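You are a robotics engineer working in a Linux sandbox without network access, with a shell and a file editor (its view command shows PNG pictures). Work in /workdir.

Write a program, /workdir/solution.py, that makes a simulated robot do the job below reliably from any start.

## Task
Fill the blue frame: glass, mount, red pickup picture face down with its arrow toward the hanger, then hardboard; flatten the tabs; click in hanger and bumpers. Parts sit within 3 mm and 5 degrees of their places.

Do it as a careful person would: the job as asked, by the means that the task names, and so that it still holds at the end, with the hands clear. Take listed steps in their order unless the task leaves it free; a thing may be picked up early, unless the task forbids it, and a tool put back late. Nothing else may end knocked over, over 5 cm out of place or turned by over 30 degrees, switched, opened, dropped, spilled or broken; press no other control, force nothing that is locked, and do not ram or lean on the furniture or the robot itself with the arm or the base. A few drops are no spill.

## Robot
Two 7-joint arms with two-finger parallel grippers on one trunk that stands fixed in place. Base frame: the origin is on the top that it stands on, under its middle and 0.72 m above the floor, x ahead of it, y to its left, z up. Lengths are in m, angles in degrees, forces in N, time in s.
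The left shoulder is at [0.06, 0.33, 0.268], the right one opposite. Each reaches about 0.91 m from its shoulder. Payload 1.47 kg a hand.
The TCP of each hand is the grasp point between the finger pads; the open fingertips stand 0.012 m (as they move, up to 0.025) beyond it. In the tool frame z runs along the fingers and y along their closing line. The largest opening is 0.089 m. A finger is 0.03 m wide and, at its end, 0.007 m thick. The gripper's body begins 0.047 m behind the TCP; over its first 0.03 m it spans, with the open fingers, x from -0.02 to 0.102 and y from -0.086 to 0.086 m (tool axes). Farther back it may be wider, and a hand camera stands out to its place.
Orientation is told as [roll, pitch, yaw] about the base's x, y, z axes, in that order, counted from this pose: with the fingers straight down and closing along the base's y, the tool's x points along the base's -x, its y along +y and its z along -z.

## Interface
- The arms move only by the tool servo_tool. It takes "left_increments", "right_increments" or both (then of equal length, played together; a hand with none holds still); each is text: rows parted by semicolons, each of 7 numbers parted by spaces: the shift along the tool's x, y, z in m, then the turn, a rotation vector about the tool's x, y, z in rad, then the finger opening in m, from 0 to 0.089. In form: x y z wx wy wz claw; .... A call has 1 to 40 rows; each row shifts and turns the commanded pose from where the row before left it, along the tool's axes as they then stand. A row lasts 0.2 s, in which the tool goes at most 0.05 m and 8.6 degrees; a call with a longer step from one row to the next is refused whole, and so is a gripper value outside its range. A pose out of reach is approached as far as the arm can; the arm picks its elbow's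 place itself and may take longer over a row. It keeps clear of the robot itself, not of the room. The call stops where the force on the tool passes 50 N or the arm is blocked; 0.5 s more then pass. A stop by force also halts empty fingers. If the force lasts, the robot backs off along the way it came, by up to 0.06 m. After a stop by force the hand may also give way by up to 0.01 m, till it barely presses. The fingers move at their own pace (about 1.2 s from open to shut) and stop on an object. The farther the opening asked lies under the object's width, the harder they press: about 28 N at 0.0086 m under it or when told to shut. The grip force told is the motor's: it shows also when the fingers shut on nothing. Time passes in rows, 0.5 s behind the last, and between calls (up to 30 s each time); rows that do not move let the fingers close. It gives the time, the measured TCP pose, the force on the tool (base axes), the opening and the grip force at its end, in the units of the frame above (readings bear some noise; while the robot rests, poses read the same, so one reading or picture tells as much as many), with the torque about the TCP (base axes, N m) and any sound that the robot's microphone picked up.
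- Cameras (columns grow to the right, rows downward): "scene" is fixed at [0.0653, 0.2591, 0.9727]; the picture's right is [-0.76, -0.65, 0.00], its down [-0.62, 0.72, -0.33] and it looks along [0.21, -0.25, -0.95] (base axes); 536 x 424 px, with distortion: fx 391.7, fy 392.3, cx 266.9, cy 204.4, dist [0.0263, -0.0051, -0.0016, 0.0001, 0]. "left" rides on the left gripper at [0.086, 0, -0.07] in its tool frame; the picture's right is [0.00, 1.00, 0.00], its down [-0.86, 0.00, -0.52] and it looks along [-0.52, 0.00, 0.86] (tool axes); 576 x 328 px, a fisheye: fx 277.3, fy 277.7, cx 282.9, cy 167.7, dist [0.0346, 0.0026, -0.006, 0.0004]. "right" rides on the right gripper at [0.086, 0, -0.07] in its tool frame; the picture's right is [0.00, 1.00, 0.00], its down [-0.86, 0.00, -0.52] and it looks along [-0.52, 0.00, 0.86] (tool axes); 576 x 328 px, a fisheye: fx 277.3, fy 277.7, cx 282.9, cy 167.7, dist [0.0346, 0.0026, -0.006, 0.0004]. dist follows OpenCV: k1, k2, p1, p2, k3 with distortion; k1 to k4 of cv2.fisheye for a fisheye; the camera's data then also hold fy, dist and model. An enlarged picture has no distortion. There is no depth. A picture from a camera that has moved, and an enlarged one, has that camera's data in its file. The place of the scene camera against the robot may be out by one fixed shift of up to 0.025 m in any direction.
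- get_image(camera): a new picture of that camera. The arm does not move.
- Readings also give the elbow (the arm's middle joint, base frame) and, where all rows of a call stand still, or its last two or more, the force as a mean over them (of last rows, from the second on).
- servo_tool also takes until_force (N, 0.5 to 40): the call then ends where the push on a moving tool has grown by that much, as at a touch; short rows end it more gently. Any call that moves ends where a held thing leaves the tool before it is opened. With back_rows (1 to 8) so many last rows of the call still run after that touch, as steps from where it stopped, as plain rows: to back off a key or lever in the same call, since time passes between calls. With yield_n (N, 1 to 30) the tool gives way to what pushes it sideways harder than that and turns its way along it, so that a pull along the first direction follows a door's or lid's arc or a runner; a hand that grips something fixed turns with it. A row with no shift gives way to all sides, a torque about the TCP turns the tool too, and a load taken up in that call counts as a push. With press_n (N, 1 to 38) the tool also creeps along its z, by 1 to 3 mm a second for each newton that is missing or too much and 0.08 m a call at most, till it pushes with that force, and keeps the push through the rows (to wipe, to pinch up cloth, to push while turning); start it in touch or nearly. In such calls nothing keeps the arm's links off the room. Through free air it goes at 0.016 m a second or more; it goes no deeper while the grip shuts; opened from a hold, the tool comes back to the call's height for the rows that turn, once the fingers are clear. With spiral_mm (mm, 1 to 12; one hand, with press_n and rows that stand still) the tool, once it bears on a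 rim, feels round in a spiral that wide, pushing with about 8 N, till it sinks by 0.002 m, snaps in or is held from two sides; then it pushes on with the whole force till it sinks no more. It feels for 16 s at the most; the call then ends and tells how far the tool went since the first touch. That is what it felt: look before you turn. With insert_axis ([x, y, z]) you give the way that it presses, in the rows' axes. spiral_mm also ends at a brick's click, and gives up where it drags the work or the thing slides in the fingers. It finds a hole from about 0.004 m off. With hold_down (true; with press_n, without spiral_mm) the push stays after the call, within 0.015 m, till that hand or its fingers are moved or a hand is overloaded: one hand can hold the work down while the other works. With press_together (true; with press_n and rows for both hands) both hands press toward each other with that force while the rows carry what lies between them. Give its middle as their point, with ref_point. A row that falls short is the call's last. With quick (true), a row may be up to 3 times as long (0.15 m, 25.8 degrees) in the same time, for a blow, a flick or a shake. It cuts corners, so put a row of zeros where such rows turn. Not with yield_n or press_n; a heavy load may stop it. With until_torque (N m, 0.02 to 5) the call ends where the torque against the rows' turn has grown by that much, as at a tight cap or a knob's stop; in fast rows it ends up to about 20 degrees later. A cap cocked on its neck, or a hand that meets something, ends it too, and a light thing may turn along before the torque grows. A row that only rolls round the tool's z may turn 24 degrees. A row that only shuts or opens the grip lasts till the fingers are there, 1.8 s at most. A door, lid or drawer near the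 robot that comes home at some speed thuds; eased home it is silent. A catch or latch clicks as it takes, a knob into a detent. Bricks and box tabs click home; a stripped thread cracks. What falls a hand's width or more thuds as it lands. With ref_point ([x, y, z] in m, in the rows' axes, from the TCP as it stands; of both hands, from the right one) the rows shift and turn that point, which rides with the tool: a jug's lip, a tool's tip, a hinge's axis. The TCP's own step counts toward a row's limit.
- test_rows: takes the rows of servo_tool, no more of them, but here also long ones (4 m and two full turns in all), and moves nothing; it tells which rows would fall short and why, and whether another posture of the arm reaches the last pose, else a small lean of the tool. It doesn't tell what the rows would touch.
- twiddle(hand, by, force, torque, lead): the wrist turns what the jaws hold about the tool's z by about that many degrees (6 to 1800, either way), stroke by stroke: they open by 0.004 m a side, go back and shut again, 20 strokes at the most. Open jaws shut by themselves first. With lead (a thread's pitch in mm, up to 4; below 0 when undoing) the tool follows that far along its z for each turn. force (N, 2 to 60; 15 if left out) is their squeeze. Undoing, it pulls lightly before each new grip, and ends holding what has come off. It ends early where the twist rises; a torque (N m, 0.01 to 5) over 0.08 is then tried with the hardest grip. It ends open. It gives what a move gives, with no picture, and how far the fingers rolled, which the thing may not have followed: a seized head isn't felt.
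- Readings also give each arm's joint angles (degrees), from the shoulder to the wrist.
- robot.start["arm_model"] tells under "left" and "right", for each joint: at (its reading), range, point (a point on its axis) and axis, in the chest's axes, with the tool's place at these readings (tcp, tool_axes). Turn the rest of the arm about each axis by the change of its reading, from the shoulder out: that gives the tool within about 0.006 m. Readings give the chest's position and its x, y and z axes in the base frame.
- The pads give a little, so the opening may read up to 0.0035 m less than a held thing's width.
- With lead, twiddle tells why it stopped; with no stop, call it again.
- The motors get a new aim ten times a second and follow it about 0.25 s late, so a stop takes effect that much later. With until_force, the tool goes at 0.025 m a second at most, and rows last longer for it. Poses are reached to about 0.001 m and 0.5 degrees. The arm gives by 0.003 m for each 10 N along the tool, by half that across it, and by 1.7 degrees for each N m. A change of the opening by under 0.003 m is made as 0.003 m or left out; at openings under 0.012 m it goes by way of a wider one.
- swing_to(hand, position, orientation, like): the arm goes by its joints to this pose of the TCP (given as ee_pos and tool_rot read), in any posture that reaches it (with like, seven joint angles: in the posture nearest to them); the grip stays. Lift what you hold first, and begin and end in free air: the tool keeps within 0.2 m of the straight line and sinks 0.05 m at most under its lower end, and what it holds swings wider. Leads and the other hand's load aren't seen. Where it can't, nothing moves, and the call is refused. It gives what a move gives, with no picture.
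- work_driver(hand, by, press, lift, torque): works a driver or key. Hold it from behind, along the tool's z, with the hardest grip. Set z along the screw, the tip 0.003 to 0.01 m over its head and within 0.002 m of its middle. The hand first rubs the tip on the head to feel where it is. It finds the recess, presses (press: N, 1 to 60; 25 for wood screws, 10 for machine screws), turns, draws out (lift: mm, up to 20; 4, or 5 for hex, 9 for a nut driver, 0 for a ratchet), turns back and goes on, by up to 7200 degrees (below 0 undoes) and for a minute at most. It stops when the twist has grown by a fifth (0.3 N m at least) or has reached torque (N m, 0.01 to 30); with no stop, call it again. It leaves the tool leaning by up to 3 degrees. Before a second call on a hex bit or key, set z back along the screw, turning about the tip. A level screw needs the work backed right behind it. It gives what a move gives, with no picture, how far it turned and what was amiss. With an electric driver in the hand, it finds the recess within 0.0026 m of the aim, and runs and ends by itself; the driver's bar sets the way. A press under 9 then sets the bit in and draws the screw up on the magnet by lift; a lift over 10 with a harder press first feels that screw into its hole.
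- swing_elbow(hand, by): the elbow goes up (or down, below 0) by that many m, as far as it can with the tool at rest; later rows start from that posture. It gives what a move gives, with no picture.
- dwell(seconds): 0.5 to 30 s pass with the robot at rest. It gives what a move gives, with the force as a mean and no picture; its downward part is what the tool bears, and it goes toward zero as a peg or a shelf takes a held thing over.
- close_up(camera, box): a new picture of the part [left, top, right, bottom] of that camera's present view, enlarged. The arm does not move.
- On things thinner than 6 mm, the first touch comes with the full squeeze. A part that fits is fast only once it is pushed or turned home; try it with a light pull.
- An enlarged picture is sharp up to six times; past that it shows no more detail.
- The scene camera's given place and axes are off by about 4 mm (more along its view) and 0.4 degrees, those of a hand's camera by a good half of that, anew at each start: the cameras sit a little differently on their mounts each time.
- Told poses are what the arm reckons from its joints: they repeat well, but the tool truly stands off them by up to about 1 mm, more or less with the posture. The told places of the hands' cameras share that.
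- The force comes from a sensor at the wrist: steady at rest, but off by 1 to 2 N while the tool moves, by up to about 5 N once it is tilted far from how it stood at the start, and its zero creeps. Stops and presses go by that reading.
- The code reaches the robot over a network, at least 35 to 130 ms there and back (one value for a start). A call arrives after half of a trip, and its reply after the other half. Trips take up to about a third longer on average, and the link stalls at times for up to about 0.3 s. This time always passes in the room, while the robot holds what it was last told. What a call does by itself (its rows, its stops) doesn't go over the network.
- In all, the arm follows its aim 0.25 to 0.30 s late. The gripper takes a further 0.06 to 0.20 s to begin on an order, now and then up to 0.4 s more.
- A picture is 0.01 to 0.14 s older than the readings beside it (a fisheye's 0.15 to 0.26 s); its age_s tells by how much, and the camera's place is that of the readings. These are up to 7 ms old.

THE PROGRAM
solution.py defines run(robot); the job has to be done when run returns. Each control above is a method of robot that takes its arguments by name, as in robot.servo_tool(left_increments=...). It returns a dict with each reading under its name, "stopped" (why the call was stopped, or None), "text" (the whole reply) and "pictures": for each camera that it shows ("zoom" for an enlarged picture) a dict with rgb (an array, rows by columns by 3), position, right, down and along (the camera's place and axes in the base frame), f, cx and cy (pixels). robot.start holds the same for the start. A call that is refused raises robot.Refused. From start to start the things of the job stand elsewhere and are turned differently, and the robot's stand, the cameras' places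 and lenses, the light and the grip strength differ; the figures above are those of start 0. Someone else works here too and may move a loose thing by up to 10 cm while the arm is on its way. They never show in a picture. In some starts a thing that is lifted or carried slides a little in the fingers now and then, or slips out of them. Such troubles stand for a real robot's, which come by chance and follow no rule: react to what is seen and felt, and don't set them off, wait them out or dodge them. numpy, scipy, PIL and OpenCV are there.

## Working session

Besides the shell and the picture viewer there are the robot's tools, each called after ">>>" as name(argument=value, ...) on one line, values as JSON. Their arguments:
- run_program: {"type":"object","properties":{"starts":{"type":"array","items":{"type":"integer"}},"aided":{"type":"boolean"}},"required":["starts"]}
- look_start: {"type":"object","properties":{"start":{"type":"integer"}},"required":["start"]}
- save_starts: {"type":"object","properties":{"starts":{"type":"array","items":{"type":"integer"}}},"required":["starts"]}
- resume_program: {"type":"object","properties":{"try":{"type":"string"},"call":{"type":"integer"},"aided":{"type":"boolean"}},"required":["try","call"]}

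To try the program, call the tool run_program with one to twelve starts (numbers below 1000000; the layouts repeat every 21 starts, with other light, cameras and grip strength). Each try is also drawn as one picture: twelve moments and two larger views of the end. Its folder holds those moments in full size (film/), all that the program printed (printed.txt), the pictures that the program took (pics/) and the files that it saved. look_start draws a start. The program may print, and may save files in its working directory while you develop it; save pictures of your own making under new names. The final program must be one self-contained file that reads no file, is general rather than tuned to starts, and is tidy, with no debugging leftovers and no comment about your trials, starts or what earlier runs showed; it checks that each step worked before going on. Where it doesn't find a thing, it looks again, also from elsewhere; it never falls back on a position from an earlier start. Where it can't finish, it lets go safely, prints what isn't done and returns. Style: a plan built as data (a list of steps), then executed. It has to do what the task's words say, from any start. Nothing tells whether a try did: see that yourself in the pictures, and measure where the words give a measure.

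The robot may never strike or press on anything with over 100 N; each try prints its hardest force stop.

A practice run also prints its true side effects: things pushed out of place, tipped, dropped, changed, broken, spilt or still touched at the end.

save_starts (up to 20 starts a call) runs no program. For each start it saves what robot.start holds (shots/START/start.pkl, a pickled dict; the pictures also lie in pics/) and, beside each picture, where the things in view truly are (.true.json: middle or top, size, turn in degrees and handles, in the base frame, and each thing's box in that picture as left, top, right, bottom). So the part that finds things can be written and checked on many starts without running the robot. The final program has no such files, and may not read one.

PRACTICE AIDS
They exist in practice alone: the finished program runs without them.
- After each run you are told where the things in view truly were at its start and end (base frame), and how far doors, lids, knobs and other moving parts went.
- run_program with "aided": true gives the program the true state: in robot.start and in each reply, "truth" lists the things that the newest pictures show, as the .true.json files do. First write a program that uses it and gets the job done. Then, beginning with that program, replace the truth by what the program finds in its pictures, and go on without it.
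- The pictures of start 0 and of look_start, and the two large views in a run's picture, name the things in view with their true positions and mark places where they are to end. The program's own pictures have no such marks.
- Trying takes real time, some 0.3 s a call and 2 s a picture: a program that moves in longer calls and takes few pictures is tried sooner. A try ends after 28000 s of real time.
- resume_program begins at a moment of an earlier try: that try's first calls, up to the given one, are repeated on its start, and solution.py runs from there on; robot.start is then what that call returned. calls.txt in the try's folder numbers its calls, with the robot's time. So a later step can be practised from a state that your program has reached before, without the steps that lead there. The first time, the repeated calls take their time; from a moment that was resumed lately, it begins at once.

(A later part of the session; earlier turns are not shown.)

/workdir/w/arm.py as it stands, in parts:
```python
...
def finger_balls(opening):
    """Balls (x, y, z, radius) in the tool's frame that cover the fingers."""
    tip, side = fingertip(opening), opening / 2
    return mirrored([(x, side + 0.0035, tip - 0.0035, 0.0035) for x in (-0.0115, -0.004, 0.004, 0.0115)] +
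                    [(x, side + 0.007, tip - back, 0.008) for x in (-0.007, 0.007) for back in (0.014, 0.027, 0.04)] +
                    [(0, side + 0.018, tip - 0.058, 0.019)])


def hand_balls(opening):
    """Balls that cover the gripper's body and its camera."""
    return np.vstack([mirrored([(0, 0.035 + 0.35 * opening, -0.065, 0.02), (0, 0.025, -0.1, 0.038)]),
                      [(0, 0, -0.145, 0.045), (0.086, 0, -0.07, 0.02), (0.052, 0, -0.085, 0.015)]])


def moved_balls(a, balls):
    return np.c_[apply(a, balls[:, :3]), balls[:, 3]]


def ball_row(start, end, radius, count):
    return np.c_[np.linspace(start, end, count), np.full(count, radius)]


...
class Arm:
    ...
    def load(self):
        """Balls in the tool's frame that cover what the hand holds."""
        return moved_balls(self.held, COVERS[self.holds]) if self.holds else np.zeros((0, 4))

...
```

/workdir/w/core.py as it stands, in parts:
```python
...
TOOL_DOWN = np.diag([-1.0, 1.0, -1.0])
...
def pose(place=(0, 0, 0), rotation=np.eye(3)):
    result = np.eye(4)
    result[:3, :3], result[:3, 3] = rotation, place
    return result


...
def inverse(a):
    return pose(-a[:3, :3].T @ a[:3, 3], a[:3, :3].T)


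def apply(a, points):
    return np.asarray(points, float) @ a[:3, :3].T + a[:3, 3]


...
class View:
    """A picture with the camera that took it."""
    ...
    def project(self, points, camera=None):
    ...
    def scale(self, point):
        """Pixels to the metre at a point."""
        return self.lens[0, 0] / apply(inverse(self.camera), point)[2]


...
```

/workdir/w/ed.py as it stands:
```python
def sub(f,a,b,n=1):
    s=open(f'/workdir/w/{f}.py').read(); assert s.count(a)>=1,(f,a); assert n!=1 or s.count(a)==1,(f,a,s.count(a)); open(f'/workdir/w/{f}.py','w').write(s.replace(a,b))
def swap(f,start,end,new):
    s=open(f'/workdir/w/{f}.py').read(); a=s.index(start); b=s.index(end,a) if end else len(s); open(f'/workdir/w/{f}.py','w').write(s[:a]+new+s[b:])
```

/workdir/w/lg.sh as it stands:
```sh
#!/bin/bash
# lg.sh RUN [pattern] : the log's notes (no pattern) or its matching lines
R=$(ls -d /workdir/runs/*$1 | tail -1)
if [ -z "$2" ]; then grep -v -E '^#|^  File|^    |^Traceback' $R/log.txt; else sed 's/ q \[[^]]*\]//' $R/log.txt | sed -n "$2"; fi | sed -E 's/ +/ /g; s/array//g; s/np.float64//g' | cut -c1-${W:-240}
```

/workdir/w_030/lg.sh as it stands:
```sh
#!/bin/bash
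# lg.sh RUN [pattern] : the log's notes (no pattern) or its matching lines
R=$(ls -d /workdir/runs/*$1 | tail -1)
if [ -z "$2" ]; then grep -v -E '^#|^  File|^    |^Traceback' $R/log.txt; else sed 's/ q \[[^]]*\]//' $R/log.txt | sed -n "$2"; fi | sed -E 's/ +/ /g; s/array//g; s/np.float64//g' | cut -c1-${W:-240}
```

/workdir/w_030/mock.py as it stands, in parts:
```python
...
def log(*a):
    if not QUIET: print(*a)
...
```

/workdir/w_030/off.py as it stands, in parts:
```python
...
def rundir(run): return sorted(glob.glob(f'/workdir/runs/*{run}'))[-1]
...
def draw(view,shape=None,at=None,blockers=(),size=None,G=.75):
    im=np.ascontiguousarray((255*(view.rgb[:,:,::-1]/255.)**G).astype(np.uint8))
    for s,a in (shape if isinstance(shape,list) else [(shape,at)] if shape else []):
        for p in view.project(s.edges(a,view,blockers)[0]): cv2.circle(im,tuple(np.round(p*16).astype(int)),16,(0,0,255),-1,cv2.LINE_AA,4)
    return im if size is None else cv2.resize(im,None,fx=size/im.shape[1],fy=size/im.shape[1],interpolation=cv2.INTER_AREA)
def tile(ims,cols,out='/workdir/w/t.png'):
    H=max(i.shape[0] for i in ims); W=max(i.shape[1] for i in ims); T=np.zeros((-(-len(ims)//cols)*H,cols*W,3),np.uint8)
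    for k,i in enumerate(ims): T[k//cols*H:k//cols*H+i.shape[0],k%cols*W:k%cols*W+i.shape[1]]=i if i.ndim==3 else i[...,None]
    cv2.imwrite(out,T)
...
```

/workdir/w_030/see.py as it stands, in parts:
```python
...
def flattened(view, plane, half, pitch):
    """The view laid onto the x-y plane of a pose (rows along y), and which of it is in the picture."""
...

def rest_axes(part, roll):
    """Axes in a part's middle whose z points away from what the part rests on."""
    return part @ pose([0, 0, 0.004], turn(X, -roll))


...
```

```bash
cd /workdir; cat > w/y6.py <<'E'
exec(open('/workdir/w/mock.py').read())
def tool(r,h): return pose(r[h+'_ee_pos'],Rotation.from_euler('xyz',r[h+'_tool_rot'],degrees=True).as_matrix()@TOOL_DOWN)
ims=[]
for d in load('033_start0'):
    T=tool(d['read'],'left'); v=View(d['pic']); im=draw(v)
    for b in moved_balls(T,np.vstack([hand_balls(.028),finger_balls(.028),ball_row([0,0,-.25],[0,0,-.19],.052,2)])):
        cv2.circle(im,tuple(v.project(b[:3]).round().astype(int)),int(b[3]*v.scale(b[:3])),(0,255,0),1)
    for x in range(-80,121,20):
        for z in range(-200,1,20):
            e=apply(inverse(T),v.eye)
            l=[x/1000,0,z/1000] if abs(e[1])>abs(e[0]) else [0,x/1000,z/1000]
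            cv2.circle(im,tuple(v.project(apply(T,l)).round().astype(int)),2 if x and z%100 else 4,(0,0,255),-1)
    ims.append(im)
tile(ims,3)
E
python w/y6.py
```

```text
(no output)
```

View /workdir/w/t.png

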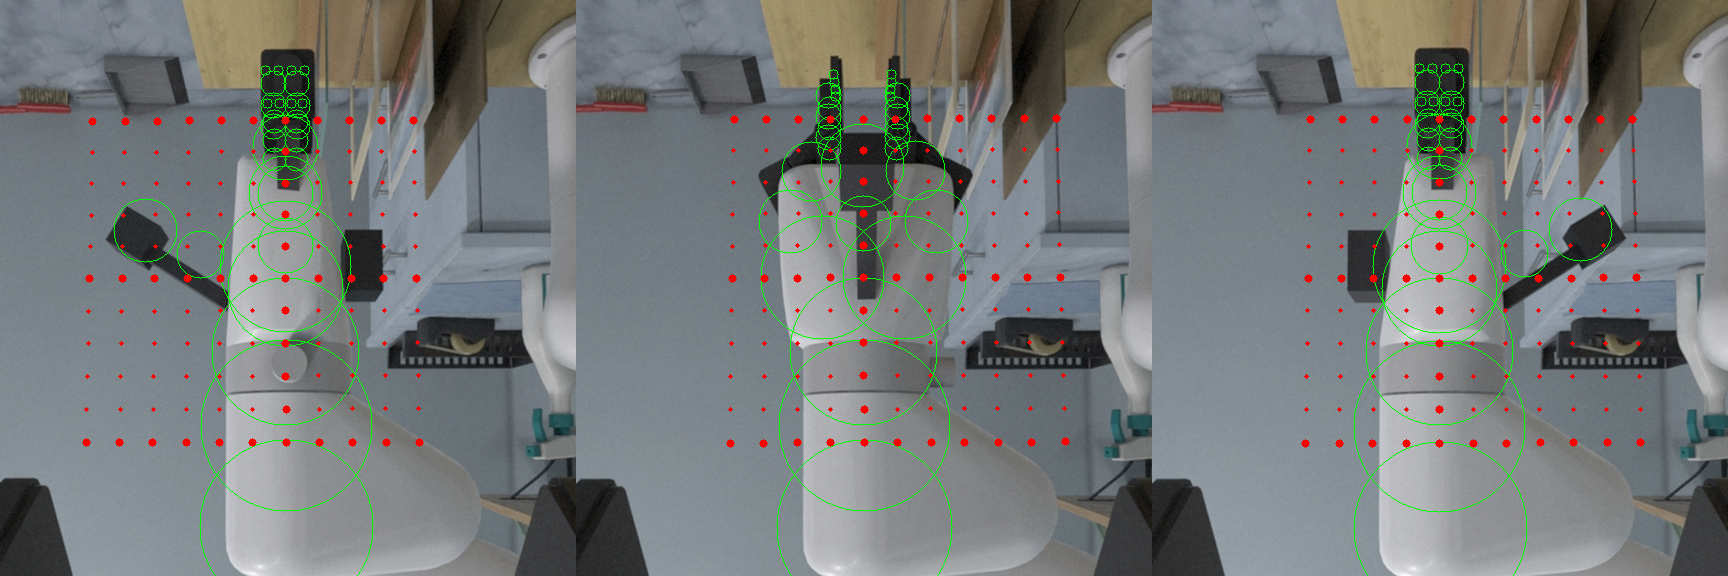

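```bash
cd /workdir; w/lg.sh 031_start44 | sed -n '/STEP 11/,/STEP 12/p'; w/lg.sh 031_start47 | sed -n '/STEP 10/,/STEP 11/p'; echo; grep -h "^HELD" runs/03[01]_*/log.txt | python3 -c "
import sys,re
for l in sys.stdin:
    n=[float(x) for x in re.findall(r'-?\d+\.?\d*(?:e-?\d+)?',l)]
    if abs(n[2])>0.9 or abs(n[6])>1 or n[0]<0.45: print(l.strip())
"; cat w/m4.py w/m1.py
```

```text
STEP 11 click in the bumper 1 call 353 t 569.9
FOUND bumper 0 [ 383.75 -211.54 5.25] 0 {0: 36, 90: 10, 180: 28}
HOVER right bumper 36 [ 0.34 -0.13 0. 0. 0. 0. ]
DOWN [0.09 0.37 0.29 0.2 0. 0.1 ]
WIDTH 13.4
HELD bumper 0.45 22 [-0.42 0. 0. 0. -2.05 0. ]
HOLE [ 0.56 -1.02 -0. ]
HELD bumper 0.51 23 [-0.77 0. 0. -0. -0.68 -0. ]
LEVEL -0.4
PEG [ 0.15 -0.12] 0.5 0.5 sight 41
PEG [-1.66 0.74] 0.1 0.0 sight 41
PEG [1.82 0.34] 4.6 4.6 sight 41
TOP 1.5
PRESS 25 [-6.7 -7.7 24.4] 1
STEP 12 click in the bumper 2 call 406 t 643.3
STEP 10 click in the hanger call 291 t 467.8
FOUND hanger 90 [ 257.5 -324.69 6.15] -58 {0: 55, 90: 126, 180: 66}
HOVER right hanger 128 [-0.32 0. 0.31 0. -0.04 -0. ]
DOWN [ 0.33 0.29 -0.28 0.04 0.2 -0.21]
WIDTH 44.0
HELD hanger 0.5 105 [ 0.02 0. 0. 0. -0. 0. ]
HOVER left hanger 52 [ 1.2 -0.84 0. 0. 0. -0.19]
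DOWN [-0.58 -0.59 -0.1 -0.1 -0.07 -0.12]
WIDTH 12.0
HELD hanger 0.59 67 [-0.48 -0. -0. 0. -1.73 -0. ]
HOLE [-0.48 -0.1 -0. ]
HELD hanger 0.56 59 [-0.14 0. 0. 0. -0.14 0. ]
LEVEL 1.1
PEG [0.17 0.08] 0.7 1.4 sight 39
PEG [-2.41 -0.24] 0.2 0.4 sight 39
PEG [ 1.89 -0.46] 5.3 5.3 sight 39
TOP 1.2
PRESS 25 [-7.8 7.2 25.1] 1
STEP 11 click in the bumper 1 call 358 t 564.2

HELD hanger 0.6 124 [-0.18  0.    0.   -0.   -2.93 -0.  ]
HELD hanger 0.63 72 [-0.08 -0.    0.    0.    1.03 -0.  ]
HELD bumper 0.47 17 [ 0.01 -0.    0.   -0.    3.07  0.  ]
HELD bumper 0.53 24 [-0.02 -0.    0.   -0.   -2.93 -0.  ]
HELD bumper 0.47 22 [0.1  0.   0.   0.   1.15 0.  ]
HELD bumper 0.54 22 [-0.49 -0.    0.   -0.    2.46  0.  ]
HELD bumper 0.52 24 [ 0.86  0.   -0.   -0.    2.74 -0.  ]
HELD bumper 0.61 25 [ 0.09  0.    0.    0.   -1.92 -0.  ]
HELD bumper 0.43 22 [ 0.19  0.    0.   -0.   -0.26  0.  ]
HELD bumper 0.36 11 [ 5.08  0.    0.    0.   -0.33  0.  ]
HELD bumper 0.47 15 [-2.2  -0.    0.    0.    0.79 -0.  ]
HELD bumper 0.36 15 [ 2.03  0.   -0.   -0.    1.94 -0.  ]
HELD bumper 0.44 21 [-0.43 -0.   -0.    0.    3.83  0.  ]
HELD bumper 0.39 24 [ 0.72  0.    0.   -0.   -0.37  0.  ]
HELD hanger 0.52 90 [ 2.37  0.    0.   -0.   -0.11  0.  ]
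HELD bumper 0.46 22 [-0.27  0.   -0.    0.    1.52  0.  ]
HELD bumper 0.48 28 [-0.76 -0.    0.   -0.   -1.24 -0.  ]
HELD bumper 0.5 25 [ 0.53  0.    0.   -0.    2.11  0.  ]
HELD hanger 0.55 111 [ 2.07  0.   -0.    0.    3.65 -0.  ]
HELD hanger 0.5 63 [-3.24  0.   -0.    0.   -0.92 -0.  ]
HELD bumper 0.44 18 [ 0.06  0.    0.    0.    0.73 -0.  ]
HELD bumper 0.61 30 [-0.43 -0.    0.   -0.    2.98  0.  ]
HELD bumper 0.51 22 [ 0.34  0.    0.   -0.    1.84  0.  ]
HELD bumper 0.49 25 [-0.52  0.    0.   -0.   -1.15  0.  ]
HELD hanger 0.56 126 [-0.73  0.   -0.    0.    3.28 -0.  ]
HELD hanger 0.56 65 [ 1.15  0.   -0.   -0.    2.55 -0.  ]
HELD bumper 0.45 22 [-0.42  0.    0.    0.   -2.05  0.  ]
HELD bumper 0.55 24 [-0.98  0.   -0.    0.   -3.12  0.  ]
HELD bumper 0.45 19 [-0.74 -0.    0.   -0.    1.35 -0.  ]
HELD bumper 0.63 25 [-0.42  0.    0.    0.   -4.06 -0.  ]
HELD bumper 0.64 25 [-0.74  0.   -0.   -0.   -2.24  0.  ]
HELD hanger 0.49 90 [ 1.09  0.   -0.   -0.   -1.39 -0.  ]
HELD bumper 0.41 17 [ 2.05 -0.    0.    0.    2.62 -0.  ]
HELD bumper 0.53 25 [ 0.6   0.    0.   -0.    2.01  0.  ]
HELD bumper 0.45 14 [-1.91 -0.   -0.    0.    1.08 -0.  ]
HELD bumper 0.41 18 [-0.33  0.    0.   -0.    2.25  0.  ]
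HELD bumper 0.48 21 [-0.13  0.    0.   -0.   -1.23  0.  ]
HELD hanger 0.59 67 [-0.48 -0.   -0.    0.   -1.73 -0.  ]
HELD bumper 0.5 21 [ 1.15  0.    0.   -0.    0.89  0.  ]
HELD bumper 0.43 19 [ 0.14  0.    0.    0.   -1.34  0.  ]
HELD bumper 0.51 23 [ 1.11 -0.   -0.   -0.    3.54  0.  ]
HELD bumper 0.47 19 [-0.85 -0.   -0.   -0.   -1.03 -0.  ]
HELD hanger 0.63 65 [-0.19 -0.   -0.    0.    1.11 -0.  ]
HELD bumper 0.54 22 [ 0.03 -0.    0.   -0.   -1.16 -0.  ]
HELD bumper 0.44 24 [-0.18 -0.    0.   -0.    3.72 -0.  ]
HELD bumper 0.52 21 [ 0.11 -0.    0.    0.    1.64 -0.  ]
HELD hanger 0.67 68 [ 0.16 -0.   -0.   -0.    1.03 -0.  ]
HELD bumper 0.44 19 [ 0.23 -0.    0.   -0.    1.61  0.  ]
HELD bumper 0.41 19 [-0.45  0.   -0.    0.    1.63 -0.  ]
HELD bumper 0.55 25 [-0.34  0.   -0.    0.   -1.1   0.  ]
HELD bumper 0.58 23 [-0.59  0.   -0.    0.   -1.55  0.  ]
HELD bumper 0.52 25 [ 1.18 -0.    0.    0.   -0.53  0.  ]
HELD hanger 0.54 104 [-1.03  0.   -0.   -0.    0.11  0.  ]
HELD bumper 0.5 18 [ 0.8  0.  -0.  -0.   1.4 -0. ]
HELD bumper 0.45 19 [-0.97  0.    0.   -0.    0.06  0.  ]
HELD bumper 0.53 21 [-0.37  0.   -0.   -0.   -1.29  0.  ]
HELD bumper 0.48 13 [ 1.17  0.    0.    0.   -0.53  0.  ]
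HELD hanger 0.65 64 [-0.06 -0.    0.    0.    1.82 -0.  ]
HELD bumper 0.56 25 [ 0.35  0.    0.   -0.   -2.   -0.  ]
HELD bumper 0.53 28 [-0.34  0.    0.    0.   -2.26  0.  ]
HELD bumper 0.51 29 [ 0.03 -0.    0.   -0.    1.2   0.  ]
HELD bumper 0.48 25 [-0.29  0.   -0.    0.   -2.15 -0.  ]
HELD hanger 0.48 85 [ 1.44  0.    0.   -0.   -0.03 -0.  ]
HELD hanger 0.67 62 [-0.46 -0.    0.   -0.   -2.82 -0.  ]
HELD bumper 0.36 12 [ 1.18 -0.   -0.   -0.   -0.85  0.  ]
HELD bumper 0.61 25 [-1.26  0.    0.   -0.    2.46  0.  ]
HELD bumper 0.45 17 [-0.54  0.    0.    0.    2.46 -0.  ]
HELD bumper 0.58 21 [ 0.17  0.    0.   -0.   -2.07 -0.  ]
HELD bumper 0.56 24 [ 0.93 -0.    0.    0.    3.69  0.  ]
HELD bumper 0.58 25 [-1.12 -0.    0.    0.   -5.26  0.  ]
import sys; A=sys.argv[1:]; sys.argv=sys.argv[:1]; __name__='x'
exec(open('/workdir/w/m1.py').read())
def attempt(job,kind,roll,part,spare):
    for k,pinch in enumerate(PINCHES[kind,roll]):
        for a in job.nearest_first(part[:3,3]):
            a.other.park(); op=opening_for(pinch.width); a.grip(op); opts=list(grips(pinch,roll))
            try: p=a.approach(opts,lambda p:[drawn_back(part@p,b) for b in (.045,0)],a.clear_of(op,spare,margin=0.002))
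            except NoWay: continue
            i=[o is p for o in opts].index(True)//len(pinch.yaws)
            return '%s%s%d/%d'%(kind[0],a.side[0].upper(),k,i)
    return 'FAIL'
for n in map(int,A):
    job,T=world(n); P=[t for t in T if 'hanger' in t['name']][:1]+[t for t in T if 'bumper' in t['name']][:4]
    for k,t in enumerate(P): job.things['loose %d'%k]=(pose([*t['centre'][:2],0]),np.array([0.005,0.005,0.015]))
    out=[]; t0=time.time()
    for k,t in enumerate(P):
        kind=t['name'].split()[1]; c=np.array(t['centre'])
        for flip in ((0,180) if t['tilt']==90 else (0,)):
            out.append(attempt(job,kind,t['tilt'],placed(turn(Z,t['yaw']+flip)@turn(X,t['tilt']),[0,0,0.0015],c),['loose %d'%k]))
        del job.things['loose %d'%k]
    print(n,out,'%.0fs'%(time.time()-t0),flush=True)
# planning feasibility of the parts for all layouts
exec(open('/workdir/w/mock.py').read())
import json
FLIP=int(os.environ.get('FLIP',0))
def truths(n):
    T={}
    for m in (n,n+21):
      for f in glob.glob(f'/workdir/shots/{m}/pics/*.true.json'):
        d=json.load(open(f)); d=d['things'] if isinstance(d,dict) else d
        for t in d: T[(t['name'],tuple(t['centre']))]=t
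      if sum('bumper' in k[0] for k in T)>=4 and any('hanger' in k[0] for k in T): break
    return list(T.values())
def world(n):
    T=truths(n); job=Parts(Mock(shot(n))); job.things.pop('unexplored')
    f=[t for t in T if 'frame' in t['name']][0]; job.set_frame(pose([*f['centre'][:2],0.02],turn(Z,f['yaw']+180)))
    for k,x in enumerate((0.332,0.294,0.256,0.218)): job.things['slot %d'%k]=(pose([x,0.285,0],turn(Z,90)),np.array([0.065,0.022,0.028]))
    for a in job.arms: a.park()
    return job,T
if __name__=='__main__':
  for n in map(int,sys.argv[1:]) if sys.argv[1:] else range(21):
    job,T=world(n); P=[t for t in T if 'hanger' in t['name']][:1]+[t for t in T if 'bumper' in t['name']][:4]
    for k,t in enumerate(P): job.things['loose %d'%k]=(pose([*t['centre'][:2],0]),np.array([0.005,0.005,0.015]))
    out=[]; t0=time.time()
    for k,(t,name) in enumerate(zip(P,SEATS)):
        kind=t['name'].split()[1]; c=np.array(t['centre'])
        for flip in ((0,180) if t['tilt']==90 and FLIP else (0,)):
            roll=t['tilt']; part=placed(turn(Z,t['yaw']+flip)@turn(X,roll),[0,0,0.0015],c); stage='look'
            try:
                a=job.nearest_first(c)[0]; a.holds=a.other.holds=None; a.other.park(); a.grip(OPEN)
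                a.look=lambda point,radius,distance,angles,aside=0,a=a:(setattr(a,'zoom',lambda *x:type('V',(),dict(leave_out=lambda s,b:s,camera=a.tool@CAMERA_MOUNT))()),Arm.look(a,point,radius,distance,angles,aside))[1]
                seen=[]; find_part=lambda kind,views,spot:seen.extend(round(azimuth(v.camera[:3,2])) for v in views)
                job.examine(a,kind,c*[1,1,0])
                stage='pick'; op=PINCHES[kind,roll][3]; a.grip(op); opts=pinches(kind,roll)
                p=a.approach(opts,lambda p:[drawn_back(part@p,b) for b in (.045,0)],a.clear_of(op,['loose %d'%k],margin=0.002))
                i=[o is p for o in opts].index(True)//len(PINCHES[kind,roll][0])
                a.grip(PINCHES[kind,roll][2]); a.holds,a.held=kind,inverse(p); m=''
                if roll:
                    stage='meet'; tool,opts=job.meeting(a); a.approach([tool],lambda at:[at,drawn_back(at,.06)],a.clear_of(a.width)); part2=tool@a.held; b=a.other; b.grip(0.028)
                    stage='take'; p=b.approach(opts,lambda p:[drawn_back(part2@p,x) for x in (.045,0)],b.clear_of(0.028,margin=0.002)); b.holds,b.held=kind,inverse(p); b.grip(0.013)
                    m='z%.2f'%part2[2,3]; stage='leave'; a.holds=None; a.grip(a.width+.014); a.move(drawn_back(a.aim,.06)); a.park(); a=b
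                for nm in ([name] if kind=='hanger' else list(SEATS)[1:] if i else [name]):
                    stage='insert '+nm; a.look=None
                    a.approach(PINCHES[kind,0][0],lambda yaw:job.inserting(a,nm,yaw),a.clear_of(0.028,spare=['frame'],load=False))
                a.holds=None; a.grip(0.0); stage='press'
                a.approach(azimuth(job.frame[:3,0])+np.array(PINCHES[kind,0][0]),lambda yaw:[placed(downward(yaw),TIP,apply(job.seat(name,0),Z*(PART_TOP+l))) for l in (.025,-.004)],a.clear_of(0.0,spare=['frame']))
                spread=min(abs(wrap(x-y)) for x,y in itertools.combinations(seen,2))
                out.append('%s%d%s%s'%(kind[0],i,m,'' if spread>60 else '(%d)'%spread))
            except Trouble as e: out.append('FAIL %s %s %s r%d'%(kind,stage,c[:2],roll))
        del job.things['loose %d'%k]
    print(n,out,'%.0fs'%(time.time()-t0),flush=True)
```

```bash
cd /workdir; python - <<'E'
exec(open('/workdir/w/ed.py').read())
sub('see','''def rest_axes(part, roll):''','''def clutter(views, place):
    """Points around a place that all views show in another colour than the ground there."""
    oddness = []
    for view in views:
        colours, seen, points = flattened(view, pose(place), (0.04, 0.04), 0.001)
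        hue = np.log(cv2.GaussianBlur(colours, (0, 0), 1.0) + 10)
        hue -= hue.mean(2, keepdims=True)
        oddness.append(np.where(seen, np.linalg.norm(hue - np.median(hue[seen], 0), axis=2), np.nan))
    return points[np.fmin.reduce(oddness) > 0.07]


def rest_axes(part, roll):''')
E
cat > w/y7.py <<'E'
exec(open('/workdir/w/mock.py').read())
import re
ims=[]
for run in sys.argv[1:]:
    _,d=pickle.load(open(rundir(run)+'/state10.pkl','rb'))
    cor=dict(zip(('left','right'),[a['correction'] for a in d['_arms']]))
    L=open(rundir(run)+'/log.txt').read().split('\n'); pics=[]; seen=[]
    for l in L:
        if ' pic ' in l: pics.append(int(l.split()[0][1:]))
        if l.startswith('FOUND'):
            n=[float(x) for x in re.findall(r'-?\d+\.?\d*',l)]; p=np.array([n[1],n[2],0])/1000
            if any(np.linalg.norm(p-s)<.005 for s in seen): continue
            seen.append(p)
            views=[View(q['pic'],cor[q['camera']]) for q in load(run,pics[-3:])]
            odd=clutter(views,p)
            im=np.mean([flattened(v,pose(p),(0.04,0.04),0.001)[0] for v in views],0)[...,::-1].astype(np.uint8)
            im=cv2.resize(np.ascontiguousarray(im),None,fx=2,fy=2,interpolation=cv2.INTER_NEAREST)
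            for q in odd: im[int(round((q[1]-p[1])*1000+40))*2,int(round((q[0]-p[0])*1000+40))*2]=(255,0,255)
            ims.append(im)
tile(ims,10)
E
python w/y7.py 031_start57 030_start17 031_start44 031_start46 031_start55 031_start56 030_start11 030_start16 031_start60 031_start54
```

```text
(no output)
```

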